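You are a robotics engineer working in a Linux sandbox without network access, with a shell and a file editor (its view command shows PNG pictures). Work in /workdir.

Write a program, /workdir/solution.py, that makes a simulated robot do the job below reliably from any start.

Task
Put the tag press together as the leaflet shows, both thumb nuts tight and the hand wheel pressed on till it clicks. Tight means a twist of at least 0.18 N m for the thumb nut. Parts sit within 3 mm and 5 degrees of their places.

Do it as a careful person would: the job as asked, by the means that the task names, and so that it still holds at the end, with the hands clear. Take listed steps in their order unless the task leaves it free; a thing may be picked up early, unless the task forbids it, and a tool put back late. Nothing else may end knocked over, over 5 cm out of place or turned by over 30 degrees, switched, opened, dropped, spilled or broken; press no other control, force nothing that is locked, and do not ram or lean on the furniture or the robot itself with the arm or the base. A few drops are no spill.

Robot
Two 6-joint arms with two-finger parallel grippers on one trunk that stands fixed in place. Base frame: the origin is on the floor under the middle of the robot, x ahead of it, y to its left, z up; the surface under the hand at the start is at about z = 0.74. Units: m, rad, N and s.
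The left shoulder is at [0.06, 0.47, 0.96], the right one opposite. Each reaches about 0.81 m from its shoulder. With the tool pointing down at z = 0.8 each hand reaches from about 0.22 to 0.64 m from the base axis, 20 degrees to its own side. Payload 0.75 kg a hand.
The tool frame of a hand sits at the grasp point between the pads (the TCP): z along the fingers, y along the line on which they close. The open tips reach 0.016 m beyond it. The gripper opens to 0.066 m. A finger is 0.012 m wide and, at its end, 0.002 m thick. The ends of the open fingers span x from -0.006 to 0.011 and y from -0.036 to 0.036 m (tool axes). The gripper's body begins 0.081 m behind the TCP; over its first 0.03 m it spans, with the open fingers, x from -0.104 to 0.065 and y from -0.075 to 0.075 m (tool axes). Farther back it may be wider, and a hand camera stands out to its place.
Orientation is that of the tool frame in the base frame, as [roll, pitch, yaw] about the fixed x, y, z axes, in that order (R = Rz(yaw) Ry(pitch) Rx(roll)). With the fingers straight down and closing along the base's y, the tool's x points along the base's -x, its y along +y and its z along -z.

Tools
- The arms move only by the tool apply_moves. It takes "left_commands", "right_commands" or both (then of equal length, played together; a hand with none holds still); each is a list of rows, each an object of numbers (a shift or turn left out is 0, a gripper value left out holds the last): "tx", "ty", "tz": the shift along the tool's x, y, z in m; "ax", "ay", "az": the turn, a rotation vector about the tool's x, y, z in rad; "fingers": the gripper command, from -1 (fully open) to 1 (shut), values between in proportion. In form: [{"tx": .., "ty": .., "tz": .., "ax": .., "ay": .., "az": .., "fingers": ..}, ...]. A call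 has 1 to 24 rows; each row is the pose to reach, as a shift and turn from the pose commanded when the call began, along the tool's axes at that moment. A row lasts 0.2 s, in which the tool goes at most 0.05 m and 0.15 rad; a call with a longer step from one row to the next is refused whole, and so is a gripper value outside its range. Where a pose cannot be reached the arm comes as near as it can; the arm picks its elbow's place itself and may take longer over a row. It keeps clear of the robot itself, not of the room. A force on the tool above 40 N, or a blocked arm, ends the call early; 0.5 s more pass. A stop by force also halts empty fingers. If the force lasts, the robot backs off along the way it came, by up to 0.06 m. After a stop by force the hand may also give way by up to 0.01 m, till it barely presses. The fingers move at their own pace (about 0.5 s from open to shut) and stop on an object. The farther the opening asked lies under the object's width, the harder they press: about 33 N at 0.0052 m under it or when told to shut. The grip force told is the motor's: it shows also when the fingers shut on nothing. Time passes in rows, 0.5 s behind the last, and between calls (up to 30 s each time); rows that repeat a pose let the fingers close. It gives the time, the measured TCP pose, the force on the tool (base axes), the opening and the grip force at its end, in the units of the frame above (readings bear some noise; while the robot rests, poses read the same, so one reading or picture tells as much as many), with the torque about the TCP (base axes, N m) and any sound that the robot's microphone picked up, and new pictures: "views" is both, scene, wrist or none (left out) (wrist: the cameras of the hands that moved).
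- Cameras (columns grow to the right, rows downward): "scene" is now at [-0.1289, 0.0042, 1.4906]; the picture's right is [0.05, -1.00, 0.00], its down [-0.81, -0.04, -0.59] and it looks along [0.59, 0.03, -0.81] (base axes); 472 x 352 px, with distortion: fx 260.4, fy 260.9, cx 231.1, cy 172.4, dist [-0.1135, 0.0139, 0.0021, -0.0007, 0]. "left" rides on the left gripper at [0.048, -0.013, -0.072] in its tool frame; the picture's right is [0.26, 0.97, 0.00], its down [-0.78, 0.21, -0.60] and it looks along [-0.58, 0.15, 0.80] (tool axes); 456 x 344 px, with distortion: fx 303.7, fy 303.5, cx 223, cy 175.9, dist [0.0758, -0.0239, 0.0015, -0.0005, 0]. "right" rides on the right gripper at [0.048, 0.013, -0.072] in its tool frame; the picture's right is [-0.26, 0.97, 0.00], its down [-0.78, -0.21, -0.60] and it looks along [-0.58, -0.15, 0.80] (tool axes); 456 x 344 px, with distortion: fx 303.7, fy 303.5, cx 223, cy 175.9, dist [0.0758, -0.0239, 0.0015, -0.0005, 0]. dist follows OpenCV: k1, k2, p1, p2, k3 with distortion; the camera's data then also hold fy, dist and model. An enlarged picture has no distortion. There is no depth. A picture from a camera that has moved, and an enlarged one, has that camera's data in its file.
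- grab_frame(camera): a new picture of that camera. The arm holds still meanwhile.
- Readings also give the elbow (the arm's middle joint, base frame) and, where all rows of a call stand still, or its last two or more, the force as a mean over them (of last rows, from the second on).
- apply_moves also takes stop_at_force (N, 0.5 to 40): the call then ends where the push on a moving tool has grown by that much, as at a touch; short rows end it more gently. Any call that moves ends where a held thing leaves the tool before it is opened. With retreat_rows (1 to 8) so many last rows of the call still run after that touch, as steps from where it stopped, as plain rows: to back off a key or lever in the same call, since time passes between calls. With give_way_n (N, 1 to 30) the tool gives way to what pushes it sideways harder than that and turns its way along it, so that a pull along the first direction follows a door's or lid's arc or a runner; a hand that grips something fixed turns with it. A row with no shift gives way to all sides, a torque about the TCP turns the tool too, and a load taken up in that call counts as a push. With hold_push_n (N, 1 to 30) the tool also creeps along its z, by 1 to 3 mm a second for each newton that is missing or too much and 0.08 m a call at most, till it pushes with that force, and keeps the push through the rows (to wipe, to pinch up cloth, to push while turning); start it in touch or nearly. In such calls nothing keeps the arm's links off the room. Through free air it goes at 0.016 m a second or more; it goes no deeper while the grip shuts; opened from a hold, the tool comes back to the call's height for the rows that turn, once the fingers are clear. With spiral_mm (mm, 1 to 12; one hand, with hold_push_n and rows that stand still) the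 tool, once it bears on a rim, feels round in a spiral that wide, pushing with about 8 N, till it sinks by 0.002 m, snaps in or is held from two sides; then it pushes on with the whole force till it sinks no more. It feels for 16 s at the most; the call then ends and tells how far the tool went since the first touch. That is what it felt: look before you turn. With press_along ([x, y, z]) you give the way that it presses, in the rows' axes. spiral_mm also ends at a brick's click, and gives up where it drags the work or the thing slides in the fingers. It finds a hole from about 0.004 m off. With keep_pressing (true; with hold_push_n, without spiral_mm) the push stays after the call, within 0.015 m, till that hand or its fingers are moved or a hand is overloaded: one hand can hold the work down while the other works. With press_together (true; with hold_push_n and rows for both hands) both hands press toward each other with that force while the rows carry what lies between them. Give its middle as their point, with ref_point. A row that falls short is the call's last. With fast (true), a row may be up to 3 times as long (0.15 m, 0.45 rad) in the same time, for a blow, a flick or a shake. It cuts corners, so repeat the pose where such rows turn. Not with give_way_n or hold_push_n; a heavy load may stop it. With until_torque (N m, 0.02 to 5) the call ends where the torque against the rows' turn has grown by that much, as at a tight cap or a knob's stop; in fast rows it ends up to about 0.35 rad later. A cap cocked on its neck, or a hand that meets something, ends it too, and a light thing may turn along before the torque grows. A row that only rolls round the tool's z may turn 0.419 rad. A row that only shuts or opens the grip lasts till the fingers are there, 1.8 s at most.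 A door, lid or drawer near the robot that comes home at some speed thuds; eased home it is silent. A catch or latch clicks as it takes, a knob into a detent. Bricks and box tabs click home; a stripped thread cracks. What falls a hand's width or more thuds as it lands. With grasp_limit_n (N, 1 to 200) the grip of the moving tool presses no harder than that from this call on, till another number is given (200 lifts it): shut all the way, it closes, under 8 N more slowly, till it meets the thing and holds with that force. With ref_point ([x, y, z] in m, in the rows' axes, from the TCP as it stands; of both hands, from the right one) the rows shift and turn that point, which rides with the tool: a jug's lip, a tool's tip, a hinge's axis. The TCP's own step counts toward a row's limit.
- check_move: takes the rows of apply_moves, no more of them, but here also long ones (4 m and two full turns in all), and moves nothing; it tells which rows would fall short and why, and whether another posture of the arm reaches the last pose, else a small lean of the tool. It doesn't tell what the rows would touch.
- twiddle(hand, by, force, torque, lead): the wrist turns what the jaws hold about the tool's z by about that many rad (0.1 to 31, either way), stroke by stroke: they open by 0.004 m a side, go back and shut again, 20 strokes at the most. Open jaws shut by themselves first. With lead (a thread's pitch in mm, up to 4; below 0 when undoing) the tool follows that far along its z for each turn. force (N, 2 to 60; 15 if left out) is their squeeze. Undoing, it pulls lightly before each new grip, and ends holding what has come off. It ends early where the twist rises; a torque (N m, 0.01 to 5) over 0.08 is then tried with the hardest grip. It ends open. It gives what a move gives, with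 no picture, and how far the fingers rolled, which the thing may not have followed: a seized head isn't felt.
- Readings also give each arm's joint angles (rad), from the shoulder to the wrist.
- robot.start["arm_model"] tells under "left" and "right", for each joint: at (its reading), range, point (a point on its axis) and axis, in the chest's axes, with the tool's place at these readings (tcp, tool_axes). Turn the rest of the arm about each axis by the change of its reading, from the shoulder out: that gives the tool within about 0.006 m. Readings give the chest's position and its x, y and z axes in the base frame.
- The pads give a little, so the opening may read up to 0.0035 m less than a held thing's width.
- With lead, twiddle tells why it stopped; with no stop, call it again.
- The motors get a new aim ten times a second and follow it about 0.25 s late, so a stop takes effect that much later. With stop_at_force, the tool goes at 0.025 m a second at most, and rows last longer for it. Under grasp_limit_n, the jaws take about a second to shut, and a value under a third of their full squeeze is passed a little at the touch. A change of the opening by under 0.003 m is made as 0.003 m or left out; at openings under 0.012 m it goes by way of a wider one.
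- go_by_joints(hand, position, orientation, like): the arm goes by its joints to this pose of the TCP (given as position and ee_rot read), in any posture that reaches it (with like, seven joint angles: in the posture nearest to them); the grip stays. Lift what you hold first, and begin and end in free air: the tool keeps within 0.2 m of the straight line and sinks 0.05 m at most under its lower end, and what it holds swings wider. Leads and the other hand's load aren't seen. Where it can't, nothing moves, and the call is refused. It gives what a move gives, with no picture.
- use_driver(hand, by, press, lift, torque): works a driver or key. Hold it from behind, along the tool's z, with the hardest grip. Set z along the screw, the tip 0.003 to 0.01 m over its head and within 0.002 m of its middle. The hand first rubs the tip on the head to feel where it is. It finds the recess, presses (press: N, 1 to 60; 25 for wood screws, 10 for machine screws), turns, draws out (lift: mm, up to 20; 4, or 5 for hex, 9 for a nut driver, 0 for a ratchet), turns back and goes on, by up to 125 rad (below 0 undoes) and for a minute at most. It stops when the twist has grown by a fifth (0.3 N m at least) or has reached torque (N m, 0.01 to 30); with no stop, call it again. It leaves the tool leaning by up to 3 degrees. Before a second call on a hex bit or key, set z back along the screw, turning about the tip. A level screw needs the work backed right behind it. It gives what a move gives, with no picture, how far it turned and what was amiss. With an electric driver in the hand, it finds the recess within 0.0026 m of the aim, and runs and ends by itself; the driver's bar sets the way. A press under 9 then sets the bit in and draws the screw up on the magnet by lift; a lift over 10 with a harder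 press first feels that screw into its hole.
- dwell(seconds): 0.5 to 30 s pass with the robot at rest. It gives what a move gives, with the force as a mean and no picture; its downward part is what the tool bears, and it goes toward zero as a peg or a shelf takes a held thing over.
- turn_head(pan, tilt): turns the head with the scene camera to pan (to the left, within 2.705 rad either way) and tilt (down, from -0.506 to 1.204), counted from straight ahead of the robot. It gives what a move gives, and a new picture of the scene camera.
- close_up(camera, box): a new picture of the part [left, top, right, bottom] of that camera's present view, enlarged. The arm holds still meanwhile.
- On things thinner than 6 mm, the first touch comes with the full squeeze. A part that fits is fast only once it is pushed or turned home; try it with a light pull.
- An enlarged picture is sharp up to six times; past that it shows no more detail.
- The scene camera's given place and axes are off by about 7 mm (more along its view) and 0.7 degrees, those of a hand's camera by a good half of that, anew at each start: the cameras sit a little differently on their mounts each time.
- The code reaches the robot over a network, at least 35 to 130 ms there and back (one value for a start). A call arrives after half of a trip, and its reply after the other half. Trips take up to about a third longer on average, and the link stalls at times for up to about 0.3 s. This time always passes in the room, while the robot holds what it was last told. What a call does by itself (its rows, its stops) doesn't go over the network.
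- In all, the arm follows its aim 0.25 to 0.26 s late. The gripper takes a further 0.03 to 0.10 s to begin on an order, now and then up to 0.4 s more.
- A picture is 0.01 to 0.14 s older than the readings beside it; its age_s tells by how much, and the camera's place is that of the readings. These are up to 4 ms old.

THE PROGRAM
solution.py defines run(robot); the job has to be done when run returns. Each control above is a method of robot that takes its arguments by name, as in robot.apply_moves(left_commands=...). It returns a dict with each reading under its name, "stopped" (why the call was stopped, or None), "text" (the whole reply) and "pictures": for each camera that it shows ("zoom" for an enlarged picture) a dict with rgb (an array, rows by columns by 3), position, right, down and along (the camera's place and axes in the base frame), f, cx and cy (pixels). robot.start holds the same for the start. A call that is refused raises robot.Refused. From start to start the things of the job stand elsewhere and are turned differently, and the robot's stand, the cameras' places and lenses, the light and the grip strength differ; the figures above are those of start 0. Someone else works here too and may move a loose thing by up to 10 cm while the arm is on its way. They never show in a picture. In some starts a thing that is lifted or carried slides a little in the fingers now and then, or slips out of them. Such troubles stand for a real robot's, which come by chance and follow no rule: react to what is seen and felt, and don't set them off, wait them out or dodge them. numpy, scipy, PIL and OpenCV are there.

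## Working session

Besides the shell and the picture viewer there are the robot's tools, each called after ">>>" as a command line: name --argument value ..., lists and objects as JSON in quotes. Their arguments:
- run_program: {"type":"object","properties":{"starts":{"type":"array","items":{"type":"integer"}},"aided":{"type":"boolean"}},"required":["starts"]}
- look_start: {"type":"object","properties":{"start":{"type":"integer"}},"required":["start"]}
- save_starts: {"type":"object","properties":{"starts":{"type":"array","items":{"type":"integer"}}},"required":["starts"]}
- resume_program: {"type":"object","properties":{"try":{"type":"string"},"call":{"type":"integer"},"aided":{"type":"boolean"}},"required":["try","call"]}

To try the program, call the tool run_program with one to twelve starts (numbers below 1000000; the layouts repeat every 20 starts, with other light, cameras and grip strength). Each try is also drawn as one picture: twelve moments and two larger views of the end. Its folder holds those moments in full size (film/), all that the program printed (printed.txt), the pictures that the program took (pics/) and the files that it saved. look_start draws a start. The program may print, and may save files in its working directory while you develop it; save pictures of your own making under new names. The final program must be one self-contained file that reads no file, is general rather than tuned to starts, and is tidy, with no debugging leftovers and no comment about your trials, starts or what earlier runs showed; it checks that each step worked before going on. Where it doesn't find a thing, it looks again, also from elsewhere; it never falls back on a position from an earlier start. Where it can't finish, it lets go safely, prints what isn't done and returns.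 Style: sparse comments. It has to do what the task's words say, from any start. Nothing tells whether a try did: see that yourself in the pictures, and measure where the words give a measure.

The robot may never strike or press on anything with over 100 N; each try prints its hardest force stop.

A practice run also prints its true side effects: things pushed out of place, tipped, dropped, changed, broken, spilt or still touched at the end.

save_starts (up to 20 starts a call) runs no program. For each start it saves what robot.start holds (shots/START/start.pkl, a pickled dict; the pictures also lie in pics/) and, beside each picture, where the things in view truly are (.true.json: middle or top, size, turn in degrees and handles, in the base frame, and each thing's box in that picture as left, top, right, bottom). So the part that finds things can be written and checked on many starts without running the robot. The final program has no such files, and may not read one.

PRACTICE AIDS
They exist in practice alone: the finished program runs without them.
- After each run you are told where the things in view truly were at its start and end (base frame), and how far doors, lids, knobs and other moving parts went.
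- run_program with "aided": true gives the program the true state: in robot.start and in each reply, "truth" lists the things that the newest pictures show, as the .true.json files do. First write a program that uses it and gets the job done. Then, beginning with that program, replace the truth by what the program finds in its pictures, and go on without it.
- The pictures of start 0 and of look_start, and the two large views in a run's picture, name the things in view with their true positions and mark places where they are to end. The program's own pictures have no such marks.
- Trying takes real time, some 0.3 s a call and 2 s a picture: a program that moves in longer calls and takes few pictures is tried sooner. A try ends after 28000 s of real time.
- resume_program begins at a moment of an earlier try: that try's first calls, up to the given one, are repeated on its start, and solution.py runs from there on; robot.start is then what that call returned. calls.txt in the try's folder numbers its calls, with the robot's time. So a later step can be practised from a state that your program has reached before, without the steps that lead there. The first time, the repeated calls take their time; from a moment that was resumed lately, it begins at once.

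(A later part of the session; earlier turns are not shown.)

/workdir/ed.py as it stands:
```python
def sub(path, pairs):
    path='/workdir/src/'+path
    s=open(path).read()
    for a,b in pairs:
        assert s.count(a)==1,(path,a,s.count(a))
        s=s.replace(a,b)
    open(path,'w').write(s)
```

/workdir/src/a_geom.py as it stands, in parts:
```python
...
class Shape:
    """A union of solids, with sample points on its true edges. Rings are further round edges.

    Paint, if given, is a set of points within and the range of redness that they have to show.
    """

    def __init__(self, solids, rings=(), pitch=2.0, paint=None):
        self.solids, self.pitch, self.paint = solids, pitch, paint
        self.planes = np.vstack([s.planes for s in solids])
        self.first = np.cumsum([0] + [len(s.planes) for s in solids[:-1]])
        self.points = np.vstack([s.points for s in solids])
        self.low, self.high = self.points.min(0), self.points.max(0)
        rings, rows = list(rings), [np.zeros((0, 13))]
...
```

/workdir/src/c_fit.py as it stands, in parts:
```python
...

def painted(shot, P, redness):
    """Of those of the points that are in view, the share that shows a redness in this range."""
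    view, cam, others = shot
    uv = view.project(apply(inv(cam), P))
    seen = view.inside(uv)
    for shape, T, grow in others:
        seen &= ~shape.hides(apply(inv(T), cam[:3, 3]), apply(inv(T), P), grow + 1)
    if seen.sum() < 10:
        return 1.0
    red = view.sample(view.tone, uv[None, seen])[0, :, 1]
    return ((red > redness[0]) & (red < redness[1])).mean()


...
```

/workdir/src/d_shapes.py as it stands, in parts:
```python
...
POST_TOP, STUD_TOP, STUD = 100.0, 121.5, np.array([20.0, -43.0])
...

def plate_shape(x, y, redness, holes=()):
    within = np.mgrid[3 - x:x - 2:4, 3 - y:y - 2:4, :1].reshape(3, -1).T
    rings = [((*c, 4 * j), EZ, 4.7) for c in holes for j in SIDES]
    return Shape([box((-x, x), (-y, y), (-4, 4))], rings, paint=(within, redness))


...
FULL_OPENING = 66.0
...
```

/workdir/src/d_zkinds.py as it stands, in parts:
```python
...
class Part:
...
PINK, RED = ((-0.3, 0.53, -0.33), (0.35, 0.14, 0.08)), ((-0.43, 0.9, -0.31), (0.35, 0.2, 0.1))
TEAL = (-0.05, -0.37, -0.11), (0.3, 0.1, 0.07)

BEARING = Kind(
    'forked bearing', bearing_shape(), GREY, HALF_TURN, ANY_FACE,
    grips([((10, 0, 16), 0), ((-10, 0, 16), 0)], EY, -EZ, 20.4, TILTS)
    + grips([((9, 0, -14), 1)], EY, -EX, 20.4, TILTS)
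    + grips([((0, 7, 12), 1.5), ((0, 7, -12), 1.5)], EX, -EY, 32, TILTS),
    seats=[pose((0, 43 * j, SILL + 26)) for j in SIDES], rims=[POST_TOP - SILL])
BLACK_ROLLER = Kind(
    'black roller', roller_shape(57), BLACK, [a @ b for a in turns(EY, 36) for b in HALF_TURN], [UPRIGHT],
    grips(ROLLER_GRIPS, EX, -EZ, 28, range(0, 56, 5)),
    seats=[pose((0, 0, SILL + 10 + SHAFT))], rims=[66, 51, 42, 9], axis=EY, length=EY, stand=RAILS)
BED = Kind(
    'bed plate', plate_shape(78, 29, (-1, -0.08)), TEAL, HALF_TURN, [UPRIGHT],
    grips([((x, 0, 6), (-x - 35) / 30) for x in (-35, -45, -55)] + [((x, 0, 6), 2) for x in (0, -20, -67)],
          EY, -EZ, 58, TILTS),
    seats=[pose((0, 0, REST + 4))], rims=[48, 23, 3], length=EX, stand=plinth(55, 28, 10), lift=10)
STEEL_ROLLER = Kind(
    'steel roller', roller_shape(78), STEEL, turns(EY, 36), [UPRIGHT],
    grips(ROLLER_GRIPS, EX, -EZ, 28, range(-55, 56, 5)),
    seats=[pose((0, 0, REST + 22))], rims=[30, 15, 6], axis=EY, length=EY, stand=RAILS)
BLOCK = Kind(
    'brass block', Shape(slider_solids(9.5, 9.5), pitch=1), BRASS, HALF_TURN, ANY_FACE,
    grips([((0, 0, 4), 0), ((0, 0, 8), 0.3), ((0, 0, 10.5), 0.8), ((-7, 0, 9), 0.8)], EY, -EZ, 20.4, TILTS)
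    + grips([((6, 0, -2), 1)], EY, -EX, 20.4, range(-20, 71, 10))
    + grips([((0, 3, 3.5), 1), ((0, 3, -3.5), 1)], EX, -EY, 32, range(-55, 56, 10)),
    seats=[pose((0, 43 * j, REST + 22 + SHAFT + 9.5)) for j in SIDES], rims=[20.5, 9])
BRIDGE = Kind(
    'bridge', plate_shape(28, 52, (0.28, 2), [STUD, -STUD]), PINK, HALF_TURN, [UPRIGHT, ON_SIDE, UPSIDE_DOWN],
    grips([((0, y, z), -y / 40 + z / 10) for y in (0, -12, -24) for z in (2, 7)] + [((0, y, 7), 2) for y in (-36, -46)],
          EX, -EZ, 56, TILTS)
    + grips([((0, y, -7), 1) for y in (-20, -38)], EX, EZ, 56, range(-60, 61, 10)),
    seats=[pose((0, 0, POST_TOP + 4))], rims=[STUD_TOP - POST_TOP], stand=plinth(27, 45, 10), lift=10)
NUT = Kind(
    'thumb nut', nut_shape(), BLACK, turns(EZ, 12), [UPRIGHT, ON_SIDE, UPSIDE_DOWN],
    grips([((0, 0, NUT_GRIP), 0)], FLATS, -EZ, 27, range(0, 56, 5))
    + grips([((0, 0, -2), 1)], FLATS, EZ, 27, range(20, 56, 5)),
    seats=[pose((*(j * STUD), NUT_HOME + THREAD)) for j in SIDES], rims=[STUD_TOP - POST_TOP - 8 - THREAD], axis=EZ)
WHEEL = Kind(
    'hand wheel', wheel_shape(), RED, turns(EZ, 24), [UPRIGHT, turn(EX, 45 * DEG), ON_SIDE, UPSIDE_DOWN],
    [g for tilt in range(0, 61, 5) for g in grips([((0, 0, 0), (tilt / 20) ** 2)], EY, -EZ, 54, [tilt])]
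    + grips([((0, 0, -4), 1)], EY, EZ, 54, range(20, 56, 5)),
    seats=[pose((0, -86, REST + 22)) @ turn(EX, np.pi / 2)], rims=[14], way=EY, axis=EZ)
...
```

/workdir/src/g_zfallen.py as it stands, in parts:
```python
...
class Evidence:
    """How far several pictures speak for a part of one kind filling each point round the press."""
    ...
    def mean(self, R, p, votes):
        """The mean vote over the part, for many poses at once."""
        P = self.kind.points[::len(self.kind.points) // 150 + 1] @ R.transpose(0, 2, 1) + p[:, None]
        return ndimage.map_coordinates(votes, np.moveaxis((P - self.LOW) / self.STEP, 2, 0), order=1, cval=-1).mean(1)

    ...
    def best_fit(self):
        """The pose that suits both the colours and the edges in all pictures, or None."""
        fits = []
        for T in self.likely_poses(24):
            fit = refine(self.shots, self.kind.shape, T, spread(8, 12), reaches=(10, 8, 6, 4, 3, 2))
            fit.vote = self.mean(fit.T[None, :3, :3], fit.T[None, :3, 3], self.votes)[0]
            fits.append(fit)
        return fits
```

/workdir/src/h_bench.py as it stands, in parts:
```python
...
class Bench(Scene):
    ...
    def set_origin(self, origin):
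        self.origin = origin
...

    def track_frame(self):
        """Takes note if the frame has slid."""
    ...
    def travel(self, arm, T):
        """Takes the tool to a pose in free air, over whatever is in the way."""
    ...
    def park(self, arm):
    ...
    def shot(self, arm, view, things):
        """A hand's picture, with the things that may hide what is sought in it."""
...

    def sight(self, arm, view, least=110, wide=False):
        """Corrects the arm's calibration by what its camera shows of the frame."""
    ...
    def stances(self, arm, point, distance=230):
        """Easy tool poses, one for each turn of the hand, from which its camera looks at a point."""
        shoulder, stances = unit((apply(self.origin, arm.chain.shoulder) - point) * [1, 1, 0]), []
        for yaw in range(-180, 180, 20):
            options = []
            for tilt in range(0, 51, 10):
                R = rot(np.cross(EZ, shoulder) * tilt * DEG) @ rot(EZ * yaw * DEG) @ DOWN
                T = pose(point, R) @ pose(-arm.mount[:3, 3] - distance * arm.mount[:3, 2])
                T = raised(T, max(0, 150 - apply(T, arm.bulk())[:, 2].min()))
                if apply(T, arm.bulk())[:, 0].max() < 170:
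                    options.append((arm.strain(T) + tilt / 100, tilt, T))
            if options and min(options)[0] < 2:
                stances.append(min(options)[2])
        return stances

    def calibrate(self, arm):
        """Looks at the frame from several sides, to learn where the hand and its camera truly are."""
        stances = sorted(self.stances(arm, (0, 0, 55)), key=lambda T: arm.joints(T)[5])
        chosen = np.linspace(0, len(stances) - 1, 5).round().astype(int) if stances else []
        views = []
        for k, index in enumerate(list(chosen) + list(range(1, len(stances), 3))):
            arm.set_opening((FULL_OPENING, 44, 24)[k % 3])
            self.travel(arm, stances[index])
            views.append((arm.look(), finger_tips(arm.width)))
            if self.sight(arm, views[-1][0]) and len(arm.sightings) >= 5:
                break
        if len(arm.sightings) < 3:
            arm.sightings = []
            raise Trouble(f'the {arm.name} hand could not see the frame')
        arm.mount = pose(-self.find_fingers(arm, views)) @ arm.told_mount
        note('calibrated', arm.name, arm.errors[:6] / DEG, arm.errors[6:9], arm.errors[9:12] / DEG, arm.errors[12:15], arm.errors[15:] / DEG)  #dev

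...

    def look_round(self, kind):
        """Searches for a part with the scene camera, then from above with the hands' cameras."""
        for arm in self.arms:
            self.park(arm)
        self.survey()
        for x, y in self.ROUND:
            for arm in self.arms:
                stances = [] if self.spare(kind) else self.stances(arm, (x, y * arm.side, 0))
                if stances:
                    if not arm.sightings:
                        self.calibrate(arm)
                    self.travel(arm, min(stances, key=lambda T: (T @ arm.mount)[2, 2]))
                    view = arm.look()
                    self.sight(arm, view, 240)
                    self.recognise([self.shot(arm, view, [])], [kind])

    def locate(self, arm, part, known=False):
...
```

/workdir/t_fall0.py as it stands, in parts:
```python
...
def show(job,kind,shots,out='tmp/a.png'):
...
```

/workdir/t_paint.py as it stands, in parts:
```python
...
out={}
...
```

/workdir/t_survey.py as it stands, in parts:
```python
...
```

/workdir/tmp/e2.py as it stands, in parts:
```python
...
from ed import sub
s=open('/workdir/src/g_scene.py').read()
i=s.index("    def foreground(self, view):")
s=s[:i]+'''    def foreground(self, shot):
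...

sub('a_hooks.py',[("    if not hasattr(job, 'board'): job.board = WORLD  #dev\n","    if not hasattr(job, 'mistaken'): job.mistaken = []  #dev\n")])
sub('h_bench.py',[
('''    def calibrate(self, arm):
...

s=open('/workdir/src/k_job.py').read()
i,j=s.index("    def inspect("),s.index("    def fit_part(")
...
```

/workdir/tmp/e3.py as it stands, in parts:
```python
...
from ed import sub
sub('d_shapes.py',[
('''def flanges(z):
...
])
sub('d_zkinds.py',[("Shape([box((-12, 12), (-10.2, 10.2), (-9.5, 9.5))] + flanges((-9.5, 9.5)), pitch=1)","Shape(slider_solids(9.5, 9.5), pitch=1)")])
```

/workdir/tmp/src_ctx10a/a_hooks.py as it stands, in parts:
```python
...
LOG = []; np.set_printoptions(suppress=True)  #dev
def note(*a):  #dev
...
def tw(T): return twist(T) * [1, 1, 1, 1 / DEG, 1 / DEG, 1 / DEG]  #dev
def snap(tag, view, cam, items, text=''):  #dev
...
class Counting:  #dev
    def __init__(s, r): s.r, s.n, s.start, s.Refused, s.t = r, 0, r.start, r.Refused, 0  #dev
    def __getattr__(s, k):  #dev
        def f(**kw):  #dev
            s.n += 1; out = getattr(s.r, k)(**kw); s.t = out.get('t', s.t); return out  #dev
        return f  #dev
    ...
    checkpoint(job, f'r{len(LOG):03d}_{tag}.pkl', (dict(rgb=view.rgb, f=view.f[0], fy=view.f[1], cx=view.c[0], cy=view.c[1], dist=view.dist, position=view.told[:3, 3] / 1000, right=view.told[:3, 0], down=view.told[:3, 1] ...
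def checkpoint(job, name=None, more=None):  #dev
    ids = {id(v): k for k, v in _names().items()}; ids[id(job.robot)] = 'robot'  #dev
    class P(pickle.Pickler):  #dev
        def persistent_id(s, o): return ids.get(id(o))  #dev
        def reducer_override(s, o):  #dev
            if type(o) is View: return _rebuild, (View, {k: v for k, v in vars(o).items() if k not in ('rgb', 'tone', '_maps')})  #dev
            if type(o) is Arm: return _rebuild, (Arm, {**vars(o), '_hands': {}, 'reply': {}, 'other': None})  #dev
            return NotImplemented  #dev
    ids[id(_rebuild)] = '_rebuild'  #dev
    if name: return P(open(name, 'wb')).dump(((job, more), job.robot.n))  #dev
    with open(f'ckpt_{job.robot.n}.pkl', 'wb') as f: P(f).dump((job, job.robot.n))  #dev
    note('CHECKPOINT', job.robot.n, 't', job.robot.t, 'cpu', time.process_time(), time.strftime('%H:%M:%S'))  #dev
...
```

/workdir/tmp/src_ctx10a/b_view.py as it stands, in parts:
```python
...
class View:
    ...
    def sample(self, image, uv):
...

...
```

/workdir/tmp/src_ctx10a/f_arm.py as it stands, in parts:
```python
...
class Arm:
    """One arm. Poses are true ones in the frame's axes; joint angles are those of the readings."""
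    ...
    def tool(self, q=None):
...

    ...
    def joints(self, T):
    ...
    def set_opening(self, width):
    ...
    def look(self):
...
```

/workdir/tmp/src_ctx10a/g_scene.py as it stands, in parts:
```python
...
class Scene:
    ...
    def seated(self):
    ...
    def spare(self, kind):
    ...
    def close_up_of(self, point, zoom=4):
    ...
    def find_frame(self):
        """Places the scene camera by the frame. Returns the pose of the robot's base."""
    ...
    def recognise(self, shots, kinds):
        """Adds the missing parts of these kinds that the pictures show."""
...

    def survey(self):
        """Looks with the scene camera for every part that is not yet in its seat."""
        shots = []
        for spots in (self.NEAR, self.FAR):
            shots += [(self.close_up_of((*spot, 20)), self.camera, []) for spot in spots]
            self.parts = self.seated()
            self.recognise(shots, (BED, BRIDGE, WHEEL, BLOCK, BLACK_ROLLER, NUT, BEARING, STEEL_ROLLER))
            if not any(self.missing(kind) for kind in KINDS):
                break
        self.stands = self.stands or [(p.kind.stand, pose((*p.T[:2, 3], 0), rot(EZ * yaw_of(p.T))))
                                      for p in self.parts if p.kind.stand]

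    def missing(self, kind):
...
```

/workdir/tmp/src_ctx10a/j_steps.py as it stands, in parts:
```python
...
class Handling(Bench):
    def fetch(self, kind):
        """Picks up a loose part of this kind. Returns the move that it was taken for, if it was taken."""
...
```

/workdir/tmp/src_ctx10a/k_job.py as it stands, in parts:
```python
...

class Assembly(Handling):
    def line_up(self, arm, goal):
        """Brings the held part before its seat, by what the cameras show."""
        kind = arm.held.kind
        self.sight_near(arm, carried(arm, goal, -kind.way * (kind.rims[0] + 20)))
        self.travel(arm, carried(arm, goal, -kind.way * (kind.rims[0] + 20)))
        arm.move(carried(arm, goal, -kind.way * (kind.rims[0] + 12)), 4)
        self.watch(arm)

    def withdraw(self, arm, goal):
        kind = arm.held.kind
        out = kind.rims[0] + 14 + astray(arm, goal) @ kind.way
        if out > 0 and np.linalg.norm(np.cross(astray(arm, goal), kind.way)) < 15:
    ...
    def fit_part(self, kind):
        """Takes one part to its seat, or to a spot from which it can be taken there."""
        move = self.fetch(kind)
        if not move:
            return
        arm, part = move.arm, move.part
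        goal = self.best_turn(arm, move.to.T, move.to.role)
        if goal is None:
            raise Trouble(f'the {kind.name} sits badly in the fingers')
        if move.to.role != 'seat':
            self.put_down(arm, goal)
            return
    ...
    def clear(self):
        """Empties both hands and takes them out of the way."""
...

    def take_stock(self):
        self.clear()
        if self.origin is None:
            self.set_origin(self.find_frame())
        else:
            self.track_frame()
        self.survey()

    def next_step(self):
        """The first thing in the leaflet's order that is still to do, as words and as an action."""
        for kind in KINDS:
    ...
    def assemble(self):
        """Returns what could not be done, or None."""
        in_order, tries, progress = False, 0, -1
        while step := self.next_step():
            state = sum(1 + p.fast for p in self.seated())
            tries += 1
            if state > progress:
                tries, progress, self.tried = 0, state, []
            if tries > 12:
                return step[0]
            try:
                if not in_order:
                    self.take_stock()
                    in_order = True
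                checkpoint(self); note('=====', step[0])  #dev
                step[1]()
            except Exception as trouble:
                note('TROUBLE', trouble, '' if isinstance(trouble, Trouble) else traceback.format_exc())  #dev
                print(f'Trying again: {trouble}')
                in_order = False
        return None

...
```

View /workdir/tmp/a.png

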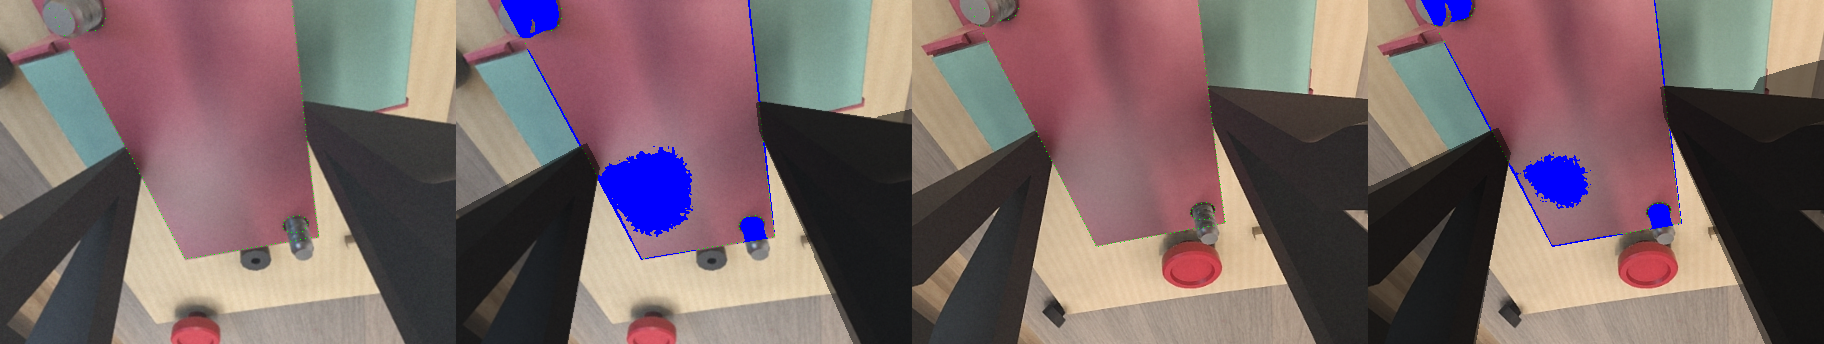

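```bash
cd /workdir && python3 - <<'EOF'
from ed import sub
sub('a_geom.py',[("    Paint, if given, is a set of points within and the range of redness that they have to show.\n","    Paint, if given, is a set of points within and the tint that they have to show.\n")])
sub('d_shapes.py',[("def plate_shape(x, y, redness, holes=()):","def plate_shape(x, y, tint, holes=()):"),("paint=(within, redness)","paint=(within, tint)")])
sub('d_zkinds.py',[("plate_shape(78, 29, (-1, -0.08)), TEAL","plate_shape(78, 29, GREENISH), TEAL"),
("plate_shape(28, 52, (0.28, 2), [STUD, -STUD])","plate_shape(28, 52, PURPLISH, [STUD, -STUD])"),
("TEAL = (-0.05, -0.37, -0.11), (0.3, 0.1, 0.07)\n","TEAL = (-0.05, -0.37, -0.11), (0.3, 0.1, 0.07)\nGREENISH, PURPLISH = (0, -12, 0), (0, 7, -7)\n")])
sub('c_fit.py',[('''def painted(shot, P, redness):
    """Of those of the points that are in view, the share that shows a redness in this range."""''','''def painted(shot, P, tint):
    """Of those of the points that are in view, the share whose tone, weighted by the tint, is over 1."""'''),
('''    if seen.sum() < 10:
        return 1.0
    red = view.sample(view.tone, uv[None, seen])[0, :, 1]
    return ((red > redness[0]) & (red < redness[1])).mean()
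''','''    return (view.sample(view.tone, uv[None, seen]) @ tint > 1).mean() if seen.sum() > 10 else 1.0
''')])
sub('h_bench.py',[('''    def look_round(self, kind):
        """Searches for a part with the scene camera, then from above with the hands' cameras."""
        for arm in self.arms:
            self.park(arm)
        self.survey()
        for x, y in self.ROUND:
            for arm in self.arms:
                stances = [] if self.spare(kind) else self.stances(arm, (x, y * arm.side, 0))
                if stances:
                    if not arm.sightings:
                        self.calibrate(arm)
                    self.travel(arm, min(stances, key=lambda T: (T @ arm.mount)[2, 2]))
                    view = arm.look()
                    self.sight(arm, view, 240)
                    self.recognise([self.shot(arm, view, [])], [kind])
''','''    def look_from(self, arm, T):
        if not arm.sightings:
            self.calibrate(arm)
        arm.set_opening(FULL_OPENING)
        self.travel(arm, T)
        view = arm.look()
        self.sight(arm, view, 240)
        return self.shot(arm, view, [])

    def search_press(self, kind):
        """Looks from all sides for parts of this kind that lie on or beside the press, however askew."""
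        shots = [(self.close_up_of((0, 0, 40)), self.camera, [])]
        for arm in self.arms:
            stances = self.stances(arm, (15, 0, 50), 290)
            shots += [self.look_from(arm, T) for T in stances[:-1:len(stances) // 3 + 1] + stances[-1:]]
            self.park(arm)
        self.parts = [p for p in self.parts if p not in self.spare(kind)]
        record_shots('fallen', self, shots, kind)  #dev
        while self.missing(kind) and (fit := Evidence(self, kind, shots).best_fit()):
            self.parts.append(Part(kind, fit.T))
        self.survey(self.spare(kind))

    def look_round(self, kind):
        """Searches for a part with the scene camera, then from above with the hands' cameras."""
        for arm in self.arms:
            self.park(arm)
        self.survey()
        for x, y in self.ROUND:
            for arm in self.arms:
                if not self.spare(kind) and (stances := self.stances(arm, (x, y * arm.side, 0))):
                    steepest = min(stances, key=lambda T: (T @ arm.mount)[2, 2])
                    self.recognise([self.look_from(arm, steepest)], [kind])
'''),("""                stances.append(min(options)[2])
        return stances
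""","""                stances.append(min(options)[2])
        return sorted(stances, key=lambda T: arm.joints(T)[5])
"""),("""sorted(self.stances(arm, (0, 0, 55)), key=lambda T: arm.joints(T)[5])""","self.stances(arm, (0, 0, 55))")])
sub('g_scene.py',[('''    def survey(self):
        """Looks with the scene camera for every part that is not yet in its seat."""''','''    def survey(self, known=()):
        """Looks with the scene camera for every part that is not yet in its seat, but for the known ones."""'''),
("            self.parts = self.seated()\n","            self.parts = self.seated() + list(known)\n")])
sub('g_zfallen.py',[('''            fit.vote = self.mean(fit.T[None, :3, :3], fit.T[None, :3, 3], self.votes)[0]
            fits.append(fit)
        return fits
''','''            fit.vote = self.mean(fit.T[None, :3, :3], fit.T[None, :3, 3], self.votes)[0]
            fits.append(fit)
        self.fits = fits = sorted(fits, key=lambda f: -f.score * f.vote)
        for f in fits[:3]: note('fallen', self.kind.name, f.score, f.count, f.vote, tw(f.T))  #dev
        for view, cam, others in self.shots[::2]: snap('fallen', view, cam, [(self.kind.shape, fits[0].T, others)])  #dev
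        return fits[0] if fits[0].score > 0.33 and fits[0].vote > 0.5 else None
''')])
sub('a_hooks.py',[("def checkpoint(job, name=None","""def raw(view): return dict(rgb=view.rgb, f=view.f[0], fy=view.f[1], cx=view.c[0], cy=view.c[1], dist=view.dist, position=view.told[:3, 3] / 1000, right=view.told[:3, 0], down=view.told[:3, 1], along=view.told[:3, 2])  #dev
def record_shots(tag, job, shots, *args): checkpoint(job, f'q{len(LOG):03d}_{tag}.pkl', ([(raw(v), c, o) for v, c, o in shots], list(job.robot.truth[-14:])) + args)  #dev
def checkpoint(job, name=None"""),
("s.r, s.n, s.start, s.Refused, s.t = r, 0, r.start, r.Refused, 0","s.r, s.n, s.start, s.Refused, s.t, s.truth = r, 0, r.start, r.Refused, 0, []"),
("s.t = out.get('t', s.t); return out","s.t = out.get('t', s.t); s.truth += [out['truth']] if out.get('truth') and out.get('pictures') else []; return out")])
sub('k_job.py',[('''    def take_stock(self):
        self.clear()
        if self.origin is None:
            self.set_origin(self.find_frame())
        else:
            self.track_frame()
        self.survey()
''','''    def take_stock(self):
        self.clear()
        if self.origin is None:
            self.set_origin(self.find_frame())
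        else:
            self.track_frame()
        self.survey()
        if self.in_work and len(self.in_work.seats) > sum(p.kind is self.in_work for p in self.seated()):
            self.search_press(self.in_work)
'''),('''        move = self.fetch(kind)
        if not move:''','''        self.in_work = kind
        move = self.fetch(kind)
        if not move:'''),("class Assembly(Handling):\n","class Assembly(Handling):\n    PATIENCE = 12\n    in_work = None\n\n"),("if tries > 12:","if tries > self.PATIENCE:")])
EOF
python3 t_paint.py | sed 's/np.float64//g'; cat > exp/drop2.py <<'EOF'
_rng = np.random.default_rng(int(time.time() * 1000) % 2 ** 32)
_todo = [BEARING, BLACK_ROLLER, BED, STEEL_ROLLER, BLOCK, BRIDGE, BRIDGE, NUT, WHEEL]
_todo = [_todo[i] for i in _rng.choice(9, 6, replace=False)]
_play, _left = Arm.play, {}
def play(self, aims, free=False, **options):
    part = self.held
    if part and part.kind in _todo and len(aims) > 1:
        if _left.get('part') is not part: _left.update(part=part, n=int(_rng.integers(0, 16)))
        for k, aim in enumerate(aims):
            p = (self.tool(aim) @ self.in_hand)[:3, 3]
            if np.abs(p[:2]).max() < 105 and p[2] > 60:
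                _left['n'] -= 1
                if _left['n'] < 0:
                    _todo.remove(part.kind); _left.clear()
                    _play(self, aims[:k + 1], free, **options)
                    note('TROUBLE INJECT', part.kind.name, 'at', tw(self.tool() @ self.in_hand)[:3].round())
                    self.set_opening(self.grip.width + 10); _play(self, [self.aim] * 3)
                    self.set_opening(0); _play(self, [self.aim] * 2)
                    return 'the held thing left the tool'
    return _play(self, aims, free, **options)
Arm.play = play
def tighten(self, nut): nut.fast = True
Assembly.tighten = tighten
Assembly.PATIENCE = 6
EOF
cat build.sh; ./build.sh exp/drop2.py; grep -n "" t_survey.py | head -30
```

```text
('bed plate', 'locate.pkl') 22 [((0.7), (0.22), '048_start57/r069_locate'), ((0.78), (0.24), '048_start57/r085_locate'), ((0.82), (0.33), '048_start57/r094_locate'), ((1.0), (0.6), '049_start54/r065_locate'), ((1.0), (0.64), '049_start44/r052_locate'), ((1.0), (0.66), '048_start45/r047_locate')]
('bed plate', 'hold.pkl') 63 [((0.58), (0.15), '048_start57/r076_hold'), ((0.66), (0.12), '048_start57/r074_hold'), ((0.7), (0.12), '048_start57/r072_hold'), ((0.7), (0.29), '048_start57/r070_hold'), ((0.94), (0.41), '048_start45/r050_hold'), ((0.99), (0.83), '049_start50/r072_hold')]
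('bridge', 'locate.pkl') 21 [((0.03), (0.0), '049_start51/r133_locate'), ((0.07), (0.0), '049_start51/r162_locate'), ((0.98), (0.67), '048_start40/r124_locate'), ((0.98), (0.82), '048_start46/r167_locate'), ((0.98), (0.85), '049_start51/r169_locate'), ((0.98), (0.86), '049_start50/r110_locate')]
('bridge', 'hold.pkl') 53 [((0.98), (0.65), '048_start46/r171_hold'), ((0.98), (0.66), '049_start48/r122_hold'), ((0.98), (0.68), '048_start47/r119_hold'), ((0.98), (0.69), '049_start52/r123_hold'), ((0.98), (0.72), '049_start44/r129_hold'), ((0.98), (0.72), '049_start49/r124_hold')]
#!/bin/bash
# build.sh            -> dev build from the start
# build.sh extra.py.. -> dev build + extra files (may redefine run / SAVED)
# build.sh final      -> stripped build
cd /workdir
if [ "$1" = final ]; then cat src/[a-y]_*.py | grep -v '#dev$' > solution.py; else cat src/[a-y]_*.py "$@" > solution.py; fi
python3 -m py_compile solution.py
1:from a10 import *
2:import os,devlib
3:os.makedirs('tmp/w',exist_ok=True)
4:class Fake:
5:    def __init__(s,out): s.out=out; s.k=0
6:    def turn_head(s,**k): return s.out[0]
7:    def close_up(s,**k): s.k+=1; return s.out[[1,1,2,3,1,1,1,1][s.k-1]]
8:for s in map(int,sys.argv[1:]):
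9:    out,cal,F,st=pickle.load(open(f'/workdir/runs/010_start{s}/log.pkl','rb')); os.chdir('/workdir/tmp/w'); open('notes.txt','w')
10:    t=time.time(); sc=Scene(Fake(out)); sc.origin=sc.find_frame(); sc.survey(); print(s,time.time()-t,tw(sc.origin@F))
11:    P=true_parts(st['truth'],F)
12:    for l in open('notes.txt'): print(l[:100].rstrip()) if 'survey ' in l else 0
13:    print([ (p.kind.name[:7],round(float(min(np.linalg.norm(p.T[:3,3]-T[:3,3]) for k,T,_ in P if k is p.kind)),1)) for p in sc.parts])
```

```bash
cd /workdir && ls -d runs/010_* | tr '\n' ' '; sed -i 's/^    for l in open(.notes.txt.).*/    print([round(p.T[2,2],2) for p in sc.parts if p.kind is BRIDGE], [l[:30] for l in open("notes.txt") if "survey bridge" in l][:3])/' t_survey.py; timeout 550 python3 t_survey.py $(ls -d runs/010_* | sed 's/.*start//' | head -10) 2>&1 | sed 's/np.float64//g' | cut -c1-230
```

```text
runs/010_start0 runs/010_start13 runs/010_start16 runs/010_start18 runs/010_start7 0 10.725303173065186 [ 1.2  10.43  0.    0.    0.    0.67]
[(1.0)] ['survey bridge 0.86 281 [  88.3']
[('bed pla', 0.4), ('bridge', 0.7), ('hand wh', 5.9), ('brass b', 0.5), ('brass b', 0.9), ('black r', 0.9), ('thumb n', 1.3), ('thumb n', 0.6), ('forked ', 0.7), ('forked ', 0.5), ('steel r', 1.2)]
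13 15.671329736709595 [-4.42 -0.07  0.    0.    0.   -0.09]
[(1.0)] ['survey bridge 0.77 280 [  88.6', 'survey bridge 0.06 282 [-152.2']
[('bed pla', 2.3), ('bridge', 1.0), ('hand wh', 0.2), ('brass b', 0.7), ('brass b', 0.4), ('black r', 0.7), ('thumb n', 1.1), ('thumb n', 1.3), ('forked ', 0.3), ('forked ', 0.5), ('steel r', 1.2)]
16 14.474286556243896 [-4.48 -5.08  0.    0.    0.   -0.26]
[(1.0)] ['survey bridge 0.77 280 [  88.4']
[('bed pla', 2.2), ('bridge', 0.8), ('hand wh', 0.2), ('brass b', 0.4), ('brass b', 0.4), ('black r', 0.9), ('thumb n', 0.4), ('thumb n', 0.2), ('forked ', 0.1), ('forked ', 0.3), ('steel r', 0.7)]
18 17.079369068145752 [2.98 9.21 0.   0.   0.   0.18]
[(1.0)] ['survey bridge 0.76 280 [  88.4']
[('bed pla', 2.1), ('bridge', 0.7), ('hand wh', 0.6), ('brass b', 0.6), ('brass b', 0.8), ('black r', 0.4), ('thumb n', 1.3), ('thumb n', 1.4), ('forked ', 0.5), ('forked ', 0.7), ('steel r', 1.1)]
7 10.907508611679077 [-0.4  -7.47  0.    0.    0.   -0.72]
[(1.0)] ['survey bridge 0.82 280 [  89.0']
[('bed pla', 1.1), ('bridge', 1.5), ('hand wh', 0.2), ('brass b', 0.4), ('brass b', 2.5), ('black r', 0.5), ('thumb n', 1.6), ('thumb n', 0.5), ('forked ', 0.6), ('forked ', 0.8), ('steel r', 0.5)]
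```

>>> run_program --starts '[41,44,48,50,52,54]' --aided true

```text
start 41: the program ran to its end; ended at 1203 s after 590 calls; force stops 0; side effects: none; picture: runs/050_start41/film.png
truly, at the start (base frame, m): forked bearing middle [0.366, 0.05, 0.772], turned 28.0 degrees; brass pressure block middle [0.474, -0.292, 0.755], turned 138.0 degrees; forked bearing middle [0.344, 0.156, 0.772], turned 51.0 degrees; brass pressure block middle [0.384, -0.317, 0.755], turned -168.0 degrees; black roller middle [0.415, 0.115, 0.76], turned 0.0 degrees; steel roller middle [0.475, 0.104, 0.76], turned 1.0 degrees; press bed plate middle [0.54, 0.122, 0.76], turned 0.0 degrees; press bridge middle [0.538, -0.22, 0.76], turned -90.0 degrees; thumb nut middle [0.317, -0.298, 0.754], turned 127.0 degrees; thumb nut middle [0.325, -0.232, 0.754], turned 172.0 degrees; hand wheel middle [0.317, -0.108, 0.76], turned -110.0 degrees; tag press frame middle [0.45, -0.06, 0.807], turned -90.0 degrees; tag press board middle [0.44, -0.06, 0.748], turned -90.0 degrees; tag press leaflet middle [0.702, -0.049, 0.873], turned -90.0 degrees
truly, at the end (base frame, m): forked bearing middle [0.45, -0.019, 0.796], turned -92.0 degrees; brass pressure block middle [0.45, -0.019, 0.835], turned 88.0 degrees; black roller middle [0.449, -0.063, 0.785], turned -2.0 degrees; steel roller middle [0.449, -0.072, 0.821], turned -2.0 degrees; press bed plate middle [0.451, -0.063, 0.803], turned 89.0 degrees; press bridge middle [0.449, -0.062, 0.85], turned -91.0 degrees; thumb nut middle [0.43, -0.019, 0.869], turned 0.0 degrees; thumb nut middle [0.468, -0.106, 0.869], turned 178.0 degrees; hand wheel middle [0.447, -0.14, 0.821], turned 178.0 degrees;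 tea towel middle [0.643, 0.377, 0.762], its own corners [[0.779, 0.391, 0.741], [0.659, 0.439, 0.741], [0.516, 0.293, 0.741], [0.623, 0.43, 0.77]], 20% lying open
Trying again: the black roller slipped out of the fingers
Trying again: the bed plate slipped out of the fingers
The press is assembled.

start 44: the program ran to its end; ended at 1213 s after 604 calls; force stops 2, the hardest at 40 N; side effects: none; picture: runs/050_start44/film.png
truly, at the start (base frame, m): forked bearing middle [0.349, 0.288, 0.772], turned 71.0 degrees; brass pressure block middle [0.522, -0.224, 0.755], turned -96.0 degrees; forked bearing middle [0.349, 0.131, 0.772], turned 94.0 degrees; brass pressure block middle [0.399, -0.225, 0.755], turned 161.0 degrees; black roller middle [0.415, 0.215, 0.76], turned 0.0 degrees; steel roller middle [0.475, 0.204, 0.76], turned 1.0 degrees; press bed plate middle [0.54, 0.222, 0.76], turned 0.0 degrees; press bridge middle [0.538, -0.12, 0.76], turned -90.0 degrees; thumb nut middle [0.464, -0.16, 0.754], turned -47.0 degrees; thumb nut middle [0.385, -0.132, 0.754], turned -127.0 degrees; hand wheel middle [0.315, 0.033, 0.76], turned 44.0 degrees; tag press frame middle [0.45, 0.04, 0.807], turned -90.0 degrees; tag press board middle [0.44, 0.04, 0.748], turned -90.0 degrees
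truly, at the end (base frame, m): forked bearing middle [0.451, 0.105, 0.797], turned -52.0 degrees; brass pressure block middle [0.397, 0.172, 0.837], turned 128.0 degrees; forked bearing middle [0.398, 0.173, 0.798], turned -52.0 degrees; brass pressure block middle [0.451, 0.104, 0.836], turned -52.0 degrees; black roller middle [0.425, 0.139, 0.786], turned -146.0 degrees; steel roller middle [0.432, 0.13, 0.822], turned 41.0 degrees; press bed plate middle [0.422, 0.137, 0.805], turned 128.0 degrees; press bridge middle [0.492, 0.08, 0.84], turned 100.0 degrees; thumb nut middle [0.463, -0.159, 0.754], turned -47.0 degrees; thumb nut middle [0.384, -0.131, 0.754], turned -127.0 degrees; hand wheel middle [0.29, 0.041, 0.762], turned 62.0 degrees; tag press frame middle [0.424, 0.139, 0.808], turned -52.0 degrees
Trying again: the steel roller is not where it was seen
Trying again: the brass block slipped out of the fingers
Trying again: the bridge has moved
Trying again: the left arm was stopped: stopped in row 7 (left hand): the force on the tool passed its limit at 40 N (the readings are from after the stop); the commanded pose is now the measured one
Trying again: the left arm was stopped: stopped in row 6 (left hand): the force on the tool passed its limit at 40 N (the readings are from after the stop); the commanded pose is now the measured one
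Trying again: the bridge slipped out of the fingers
Trying again: the bridge had to be drawn clear first
Trying again: the bridge is not where it was seen
Not finished: a bridge is not in its place, and the steps after it are not done.

start 48: the program ran to its end; ended at 2249 s after 1149 calls; force stops 1, the hardest at 40 N; side effects: none; picture: runs/050_start48/film.png
truly, at the start (base frame, m): forked bearing middle [0.333, 0.159, 0.772], turned -175.0 degrees; brass pressure block middle [0.321, 0.038, 0.755], turned 50.0 degrees; forked bearing middle [0.337, 0.208, 0.772], turned 59.0 degrees; brass pressure block middle [0.367, -0.13, 0.755], turned -55.0 degrees; black roller middle [0.415, 0.265, 0.76], turned 0.0 degrees; steel roller middle [0.475, 0.254, 0.76], turned 1.0 degrees; press bed plate middle [0.54, 0.272, 0.76], turned 0.0 degrees; press bridge middle [0.538, -0.07, 0.76], turned -90.0 degrees; thumb nut middle [0.376, -0.052, 0.754], turned 143.0 degrees; thumb nut middle [0.443, -0.027, 0.754], turned 69.0 degrees; hand wheel middle [0.483, -0.211, 0.757], turned 142.0 degrees; tag press frame middle [0.45, 0.09, 0.807], turned -90.0 degrees; tag press board middle [0.44, 0.09, 0.748], turned -90.0 degrees; tag press leaflet middle [0.728, 0.074, 0.873], turned -83.0 degrees
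truly, at the end (base frame, m): forked bearing middle [0.462, 0.035, 0.796], turned -87.0 degrees; brass pressure block middle [0.457, 0.122, 0.835], turned 93.0 degrees; forked bearing middle [0.457, 0.122, 0.796], turned -87.0 degrees; brass pressure block middle [0.462, 0.036, 0.835], turned 93.0 degrees; black roller middle [0.46, 0.078, 0.785], turned 3.0 degrees; steel roller middle [0.461, 0.069, 0.821], turned -178.0 degrees; press bed plate middle [0.459, 0.079, 0.803], turned 93.0 degrees; press bridge middle [0.459, 0.079, 0.85], turned -87.0 degrees; thumb nut middle [0.437, 0.121, 0.869], turned 153.0 degrees; thumb nut middle [0.482, 0.037, 0.869], turned 5.0 degrees; hand wheel middle [0.465, 0.002, 0.821], turned -177.0 degrees
Trying again: the forked bearing does not go in
Trying again: the black roller slipped out of the fingers
Trying again: the bed plate slipped out of the fingers
Trying again: the brass block slipped out of the fingers
Trying again: the bridge slipped out of the fingers
Trying again: the bridge slipped out of the fingers
Trying again: the hand wheel slipped out of the fingers
Trying again: the right arm was stopped: stopped in row 7 (right hand): the force on the tool passed its limit at 40 N (the readings are from after the stop); the commanded pose is now the measured one
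The press is assembled.

start 50: the program ran to its end; ended at 2170 s after 611 calls; force stops 0; side effects: none; picture: runs/050_start50/film.png
truly, at the start (base frame, m): forked bearing middle [0.332, 0.185, 0.772], turned 167.0 degrees; brass pressure block middle [0.306, -0.198, 0.755], turned 1.0 degrees; forked bearing middle [0.345, 0.225, 0.772], turned -90.0 degrees; brass pressure block middle [0.313, 0.086, 0.755], turned 167.0 degrees; black roller middle [0.415, 0.215, 0.76], turned 0.0 degrees; steel roller middle [0.475, 0.204, 0.76], turned 1.0 degrees; press bed plate middle [0.54, 0.222, 0.76], turned 0.0 degrees; press bridge middle [0.538, -0.12, 0.76], turned -90.0 degrees; thumb nut middle [0.371, -0.088, 0.754], turned 144.0 degrees; thumb nut middle [0.467, -0.167, 0.754], turned 163.0 degrees; hand wheel middle [0.391, -0.206, 0.76], turned -57.0 degrees; tag press frame middle [0.45, 0.04, 0.807], turned -90.0 degrees; tag press board middle [0.44, 0.04, 0.748], turned -90.0 degrees; tea towel middle [0.643, 0.477, 0.762], its own corners [[0.779, 0.491, 0.741], [0.659, 0.539, 0.741], [0.516, 0.393, 0.741], [0.623, 0.53, 0.77]], 20% lying open; tag press leaflet middle [0.716, 0.018, 0.873], turned -91.0 degrees
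truly, at the end (base frame, m): forked bearing middle [0.409, 0.127, 0.763], turned -125.0 degrees; brass pressure block middle [0.306, -0.198, 0.755], turned 1.0 degrees; forked bearing middle [0.45, 0.082, 0.796], turned -90.0 degrees; brass pressure block middle [0.313, 0.086, 0.755], turned 167.0 degrees; black roller middle [0.415, 0.215, 0.76], turned -180.0 degrees; steel roller middle [0.475, 0.204, 0.76], turned 180.0 degrees; press bed plate middle [0.54, 0.222, 0.76], turned 0.0 degrees; press bridge middle [0.538, -0.12, 0.76], turned -90.0 degrees; thumb nut middle [0.371, -0.088, 0.754], turned 144.0 degrees; thumb nut middle [0.467, -0.167, 0.754], turned 163.0 degrees; hand wheel middle [0.391, -0.206, 0.76], turned -57.0 degrees; tea towel middle [0.643, 0.477, 0.762], its own corners [[0.779, 0.491, 0.741], [0.659, 0.539, 0.741], [0.516, 0.393, 0.741], [0.623, 0.53, 0.77]], 20% lying open
Trying again: the forked bearing slipped out of the fingers
Trying again: no forked bearing is in sight
Trying again: the forked bearing is not where it was seen
Trying again: no forked bearing is in sight
Trying again: the forked bearing is not where it was seen
Trying again: the forked bearing has moved
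Trying again: the forked bearing is not where it was seen
Trying again: the forked bearing had to be drawn clear first
Not finished: a forked bearing is not in its place, and the steps after it are not done.

start 52: the program ran to its end; ended at 1284 s after 628 calls; force stops 0; side effects: none; picture: runs/050_start52/film.png
truly, at the start (base frame, m): forked bearing middle [0.361, 0.171, 0.772], turned -37.0 degrees; brass pressure block middle [0.329, 0.047, 0.755], turned 63.0 degrees; forked bearing middle [0.337, 0.241, 0.772], turned 109.0 degrees; brass pressure block middle [0.309, -0.089, 0.755], turned 58.0 degrees; black roller middle [0.415, 0.215, 0.76], turned -1.0 degrees; steel roller middle [0.475, 0.204, 0.76], turned 1.0 degrees; press bed plate middle [0.54, 0.222, 0.76], turned 0.0 degrees; press bridge middle [0.538, -0.12, 0.76], turned -90.0 degrees; thumb nut middle [0.531, -0.208, 0.754], turned 39.0 degrees; thumb nut middle [0.387, -0.096, 0.754], turned -28.0 degrees; hand wheel middle [0.412, -0.161, 0.76], turned -172.0 degrees; tag press frame middle [0.45, 0.04, 0.807], turned -90.0 degrees; tag press board middle [0.44, 0.04, 0.748], turned -90.0 degrees; tag press leaflet middle [0.715, 0.04, 0.873], turned -89.0 degrees
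truly, at the end (base frame, m): forked bearing middle [0.449, -0.006, 0.796], turned 89.0 degrees; brass pressure block middle [0.45, 0.081, 0.835], turned 89.0 degrees; forked bearing middle [0.45, 0.081, 0.796], turned -91.0 degrees; brass pressure block middle [0.448, -0.005, 0.835], turned -91.0 degrees; black roller middle [0.449, 0.038, 0.785], turned -1.0 degrees; steel roller middle [0.449, 0.028, 0.821], turned -1.0 degrees; press bed plate middle [0.447, 0.038, 0.803], turned -91.0 degrees; press bridge middle [0.449, 0.038, 0.85], turned -92.0 degrees; thumb nut middle [0.468, -0.006, 0.869], turned 115.0 degrees; thumb nut middle [0.43, 0.081, 0.869], turned 155.0 degrees; hand wheel middle [0.448, -0.04, 0.821], turned -1.0 degrees
Trying again: the forked bearing slipped out of the fingers
Trying again: the bed plate slipped out of the fingers
Trying again: the steel roller slipped out of the fingers
Trying again: the thumb nut slipped out of the fingers
The press is assembled.

start 54: the program ran to its end; ended at 1164 s after 623 calls; force stops 1, the hardest at 40 N; side effects: none; picture: runs/050_start54/film.png
truly, at the start (base frame, m): forked bearing middle [0.362, 0.072, 0.772], turned -58.0 degrees; brass pressure block middle [0.296, -0.224, 0.755], turned 107.0 degrees; forked bearing middle [0.345, 0.125, 0.772], turned -90.0 degrees; brass pressure block middle [0.466, -0.182, 0.755], turned 114.0 degrees; black roller middle [0.415, 0.115, 0.76], turned 0.0 degrees; steel roller middle [0.475, 0.104, 0.76], turned 1.0 degrees; press bed plate middle [0.54, 0.122, 0.76], turned 0.0 degrees; press bridge middle [0.538, -0.22, 0.76], turned -90.0 degrees; thumb nut middle [0.343, -0.308, 0.754], turned -168.0 degrees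; thumb nut middle [0.312, -0.122, 0.754], turned -89.0 degrees; hand wheel middle [0.411, -0.311, 0.76], turned 6.0 degrees; tag press frame middle [0.45, -0.06, 0.807], turned -90.0 degrees; tag press board middle [0.44, -0.06, 0.748], turned -90.0 degrees; tag press leaflet middle [0.713, -0.071, 0.873], turned -94.0 degrees
truly, at the end (base frame, m): forked bearing middle [0.451, -0.103, 0.796], turned -91.0 degrees; forked bearing middle [0.452, -0.017, 0.796], turned 89.0 degrees; brass pressure block middle [0.452, -0.017, 0.835], turned 89.0 degrees; black roller middle [0.452, -0.059, 0.785], turned -1.0 degrees; steel roller middle [0.452, -0.07, 0.821], turned 179.0 degrees; press bed plate middle [0.449, -0.061, 0.803], turned 89.0 degrees; press bridge middle [0.451, -0.06, 0.85], turned -92.0 degrees; thumb nut middle [0.432, -0.017, 0.869], turned 58.0 degrees; thumb nut middle [0.471, -0.103, 0.869], turned -92.0 degrees; hand wheel middle [0.451, -0.137, 0.821], turned -1.0 degrees; tea towel middle [0.643, 0.377, 0.762], its own corners [[0.779, 0.391, 0.741], [0.659, 0.439, 0.741], [0.516, 0.293, 0.741], [0.623, 0.43, 0.77]], 20% lying open
Trying again: the brass block slipped out of the fingers
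Trying again: the hand wheel is not to be seen in its seat
Trying again: the right arm was stopped: stopped in row 2 (right hand): the force on the tool passed its limit at 40 N (the readings are from after the stop); the commanded pose is now the measured one
The press is assembled.
```

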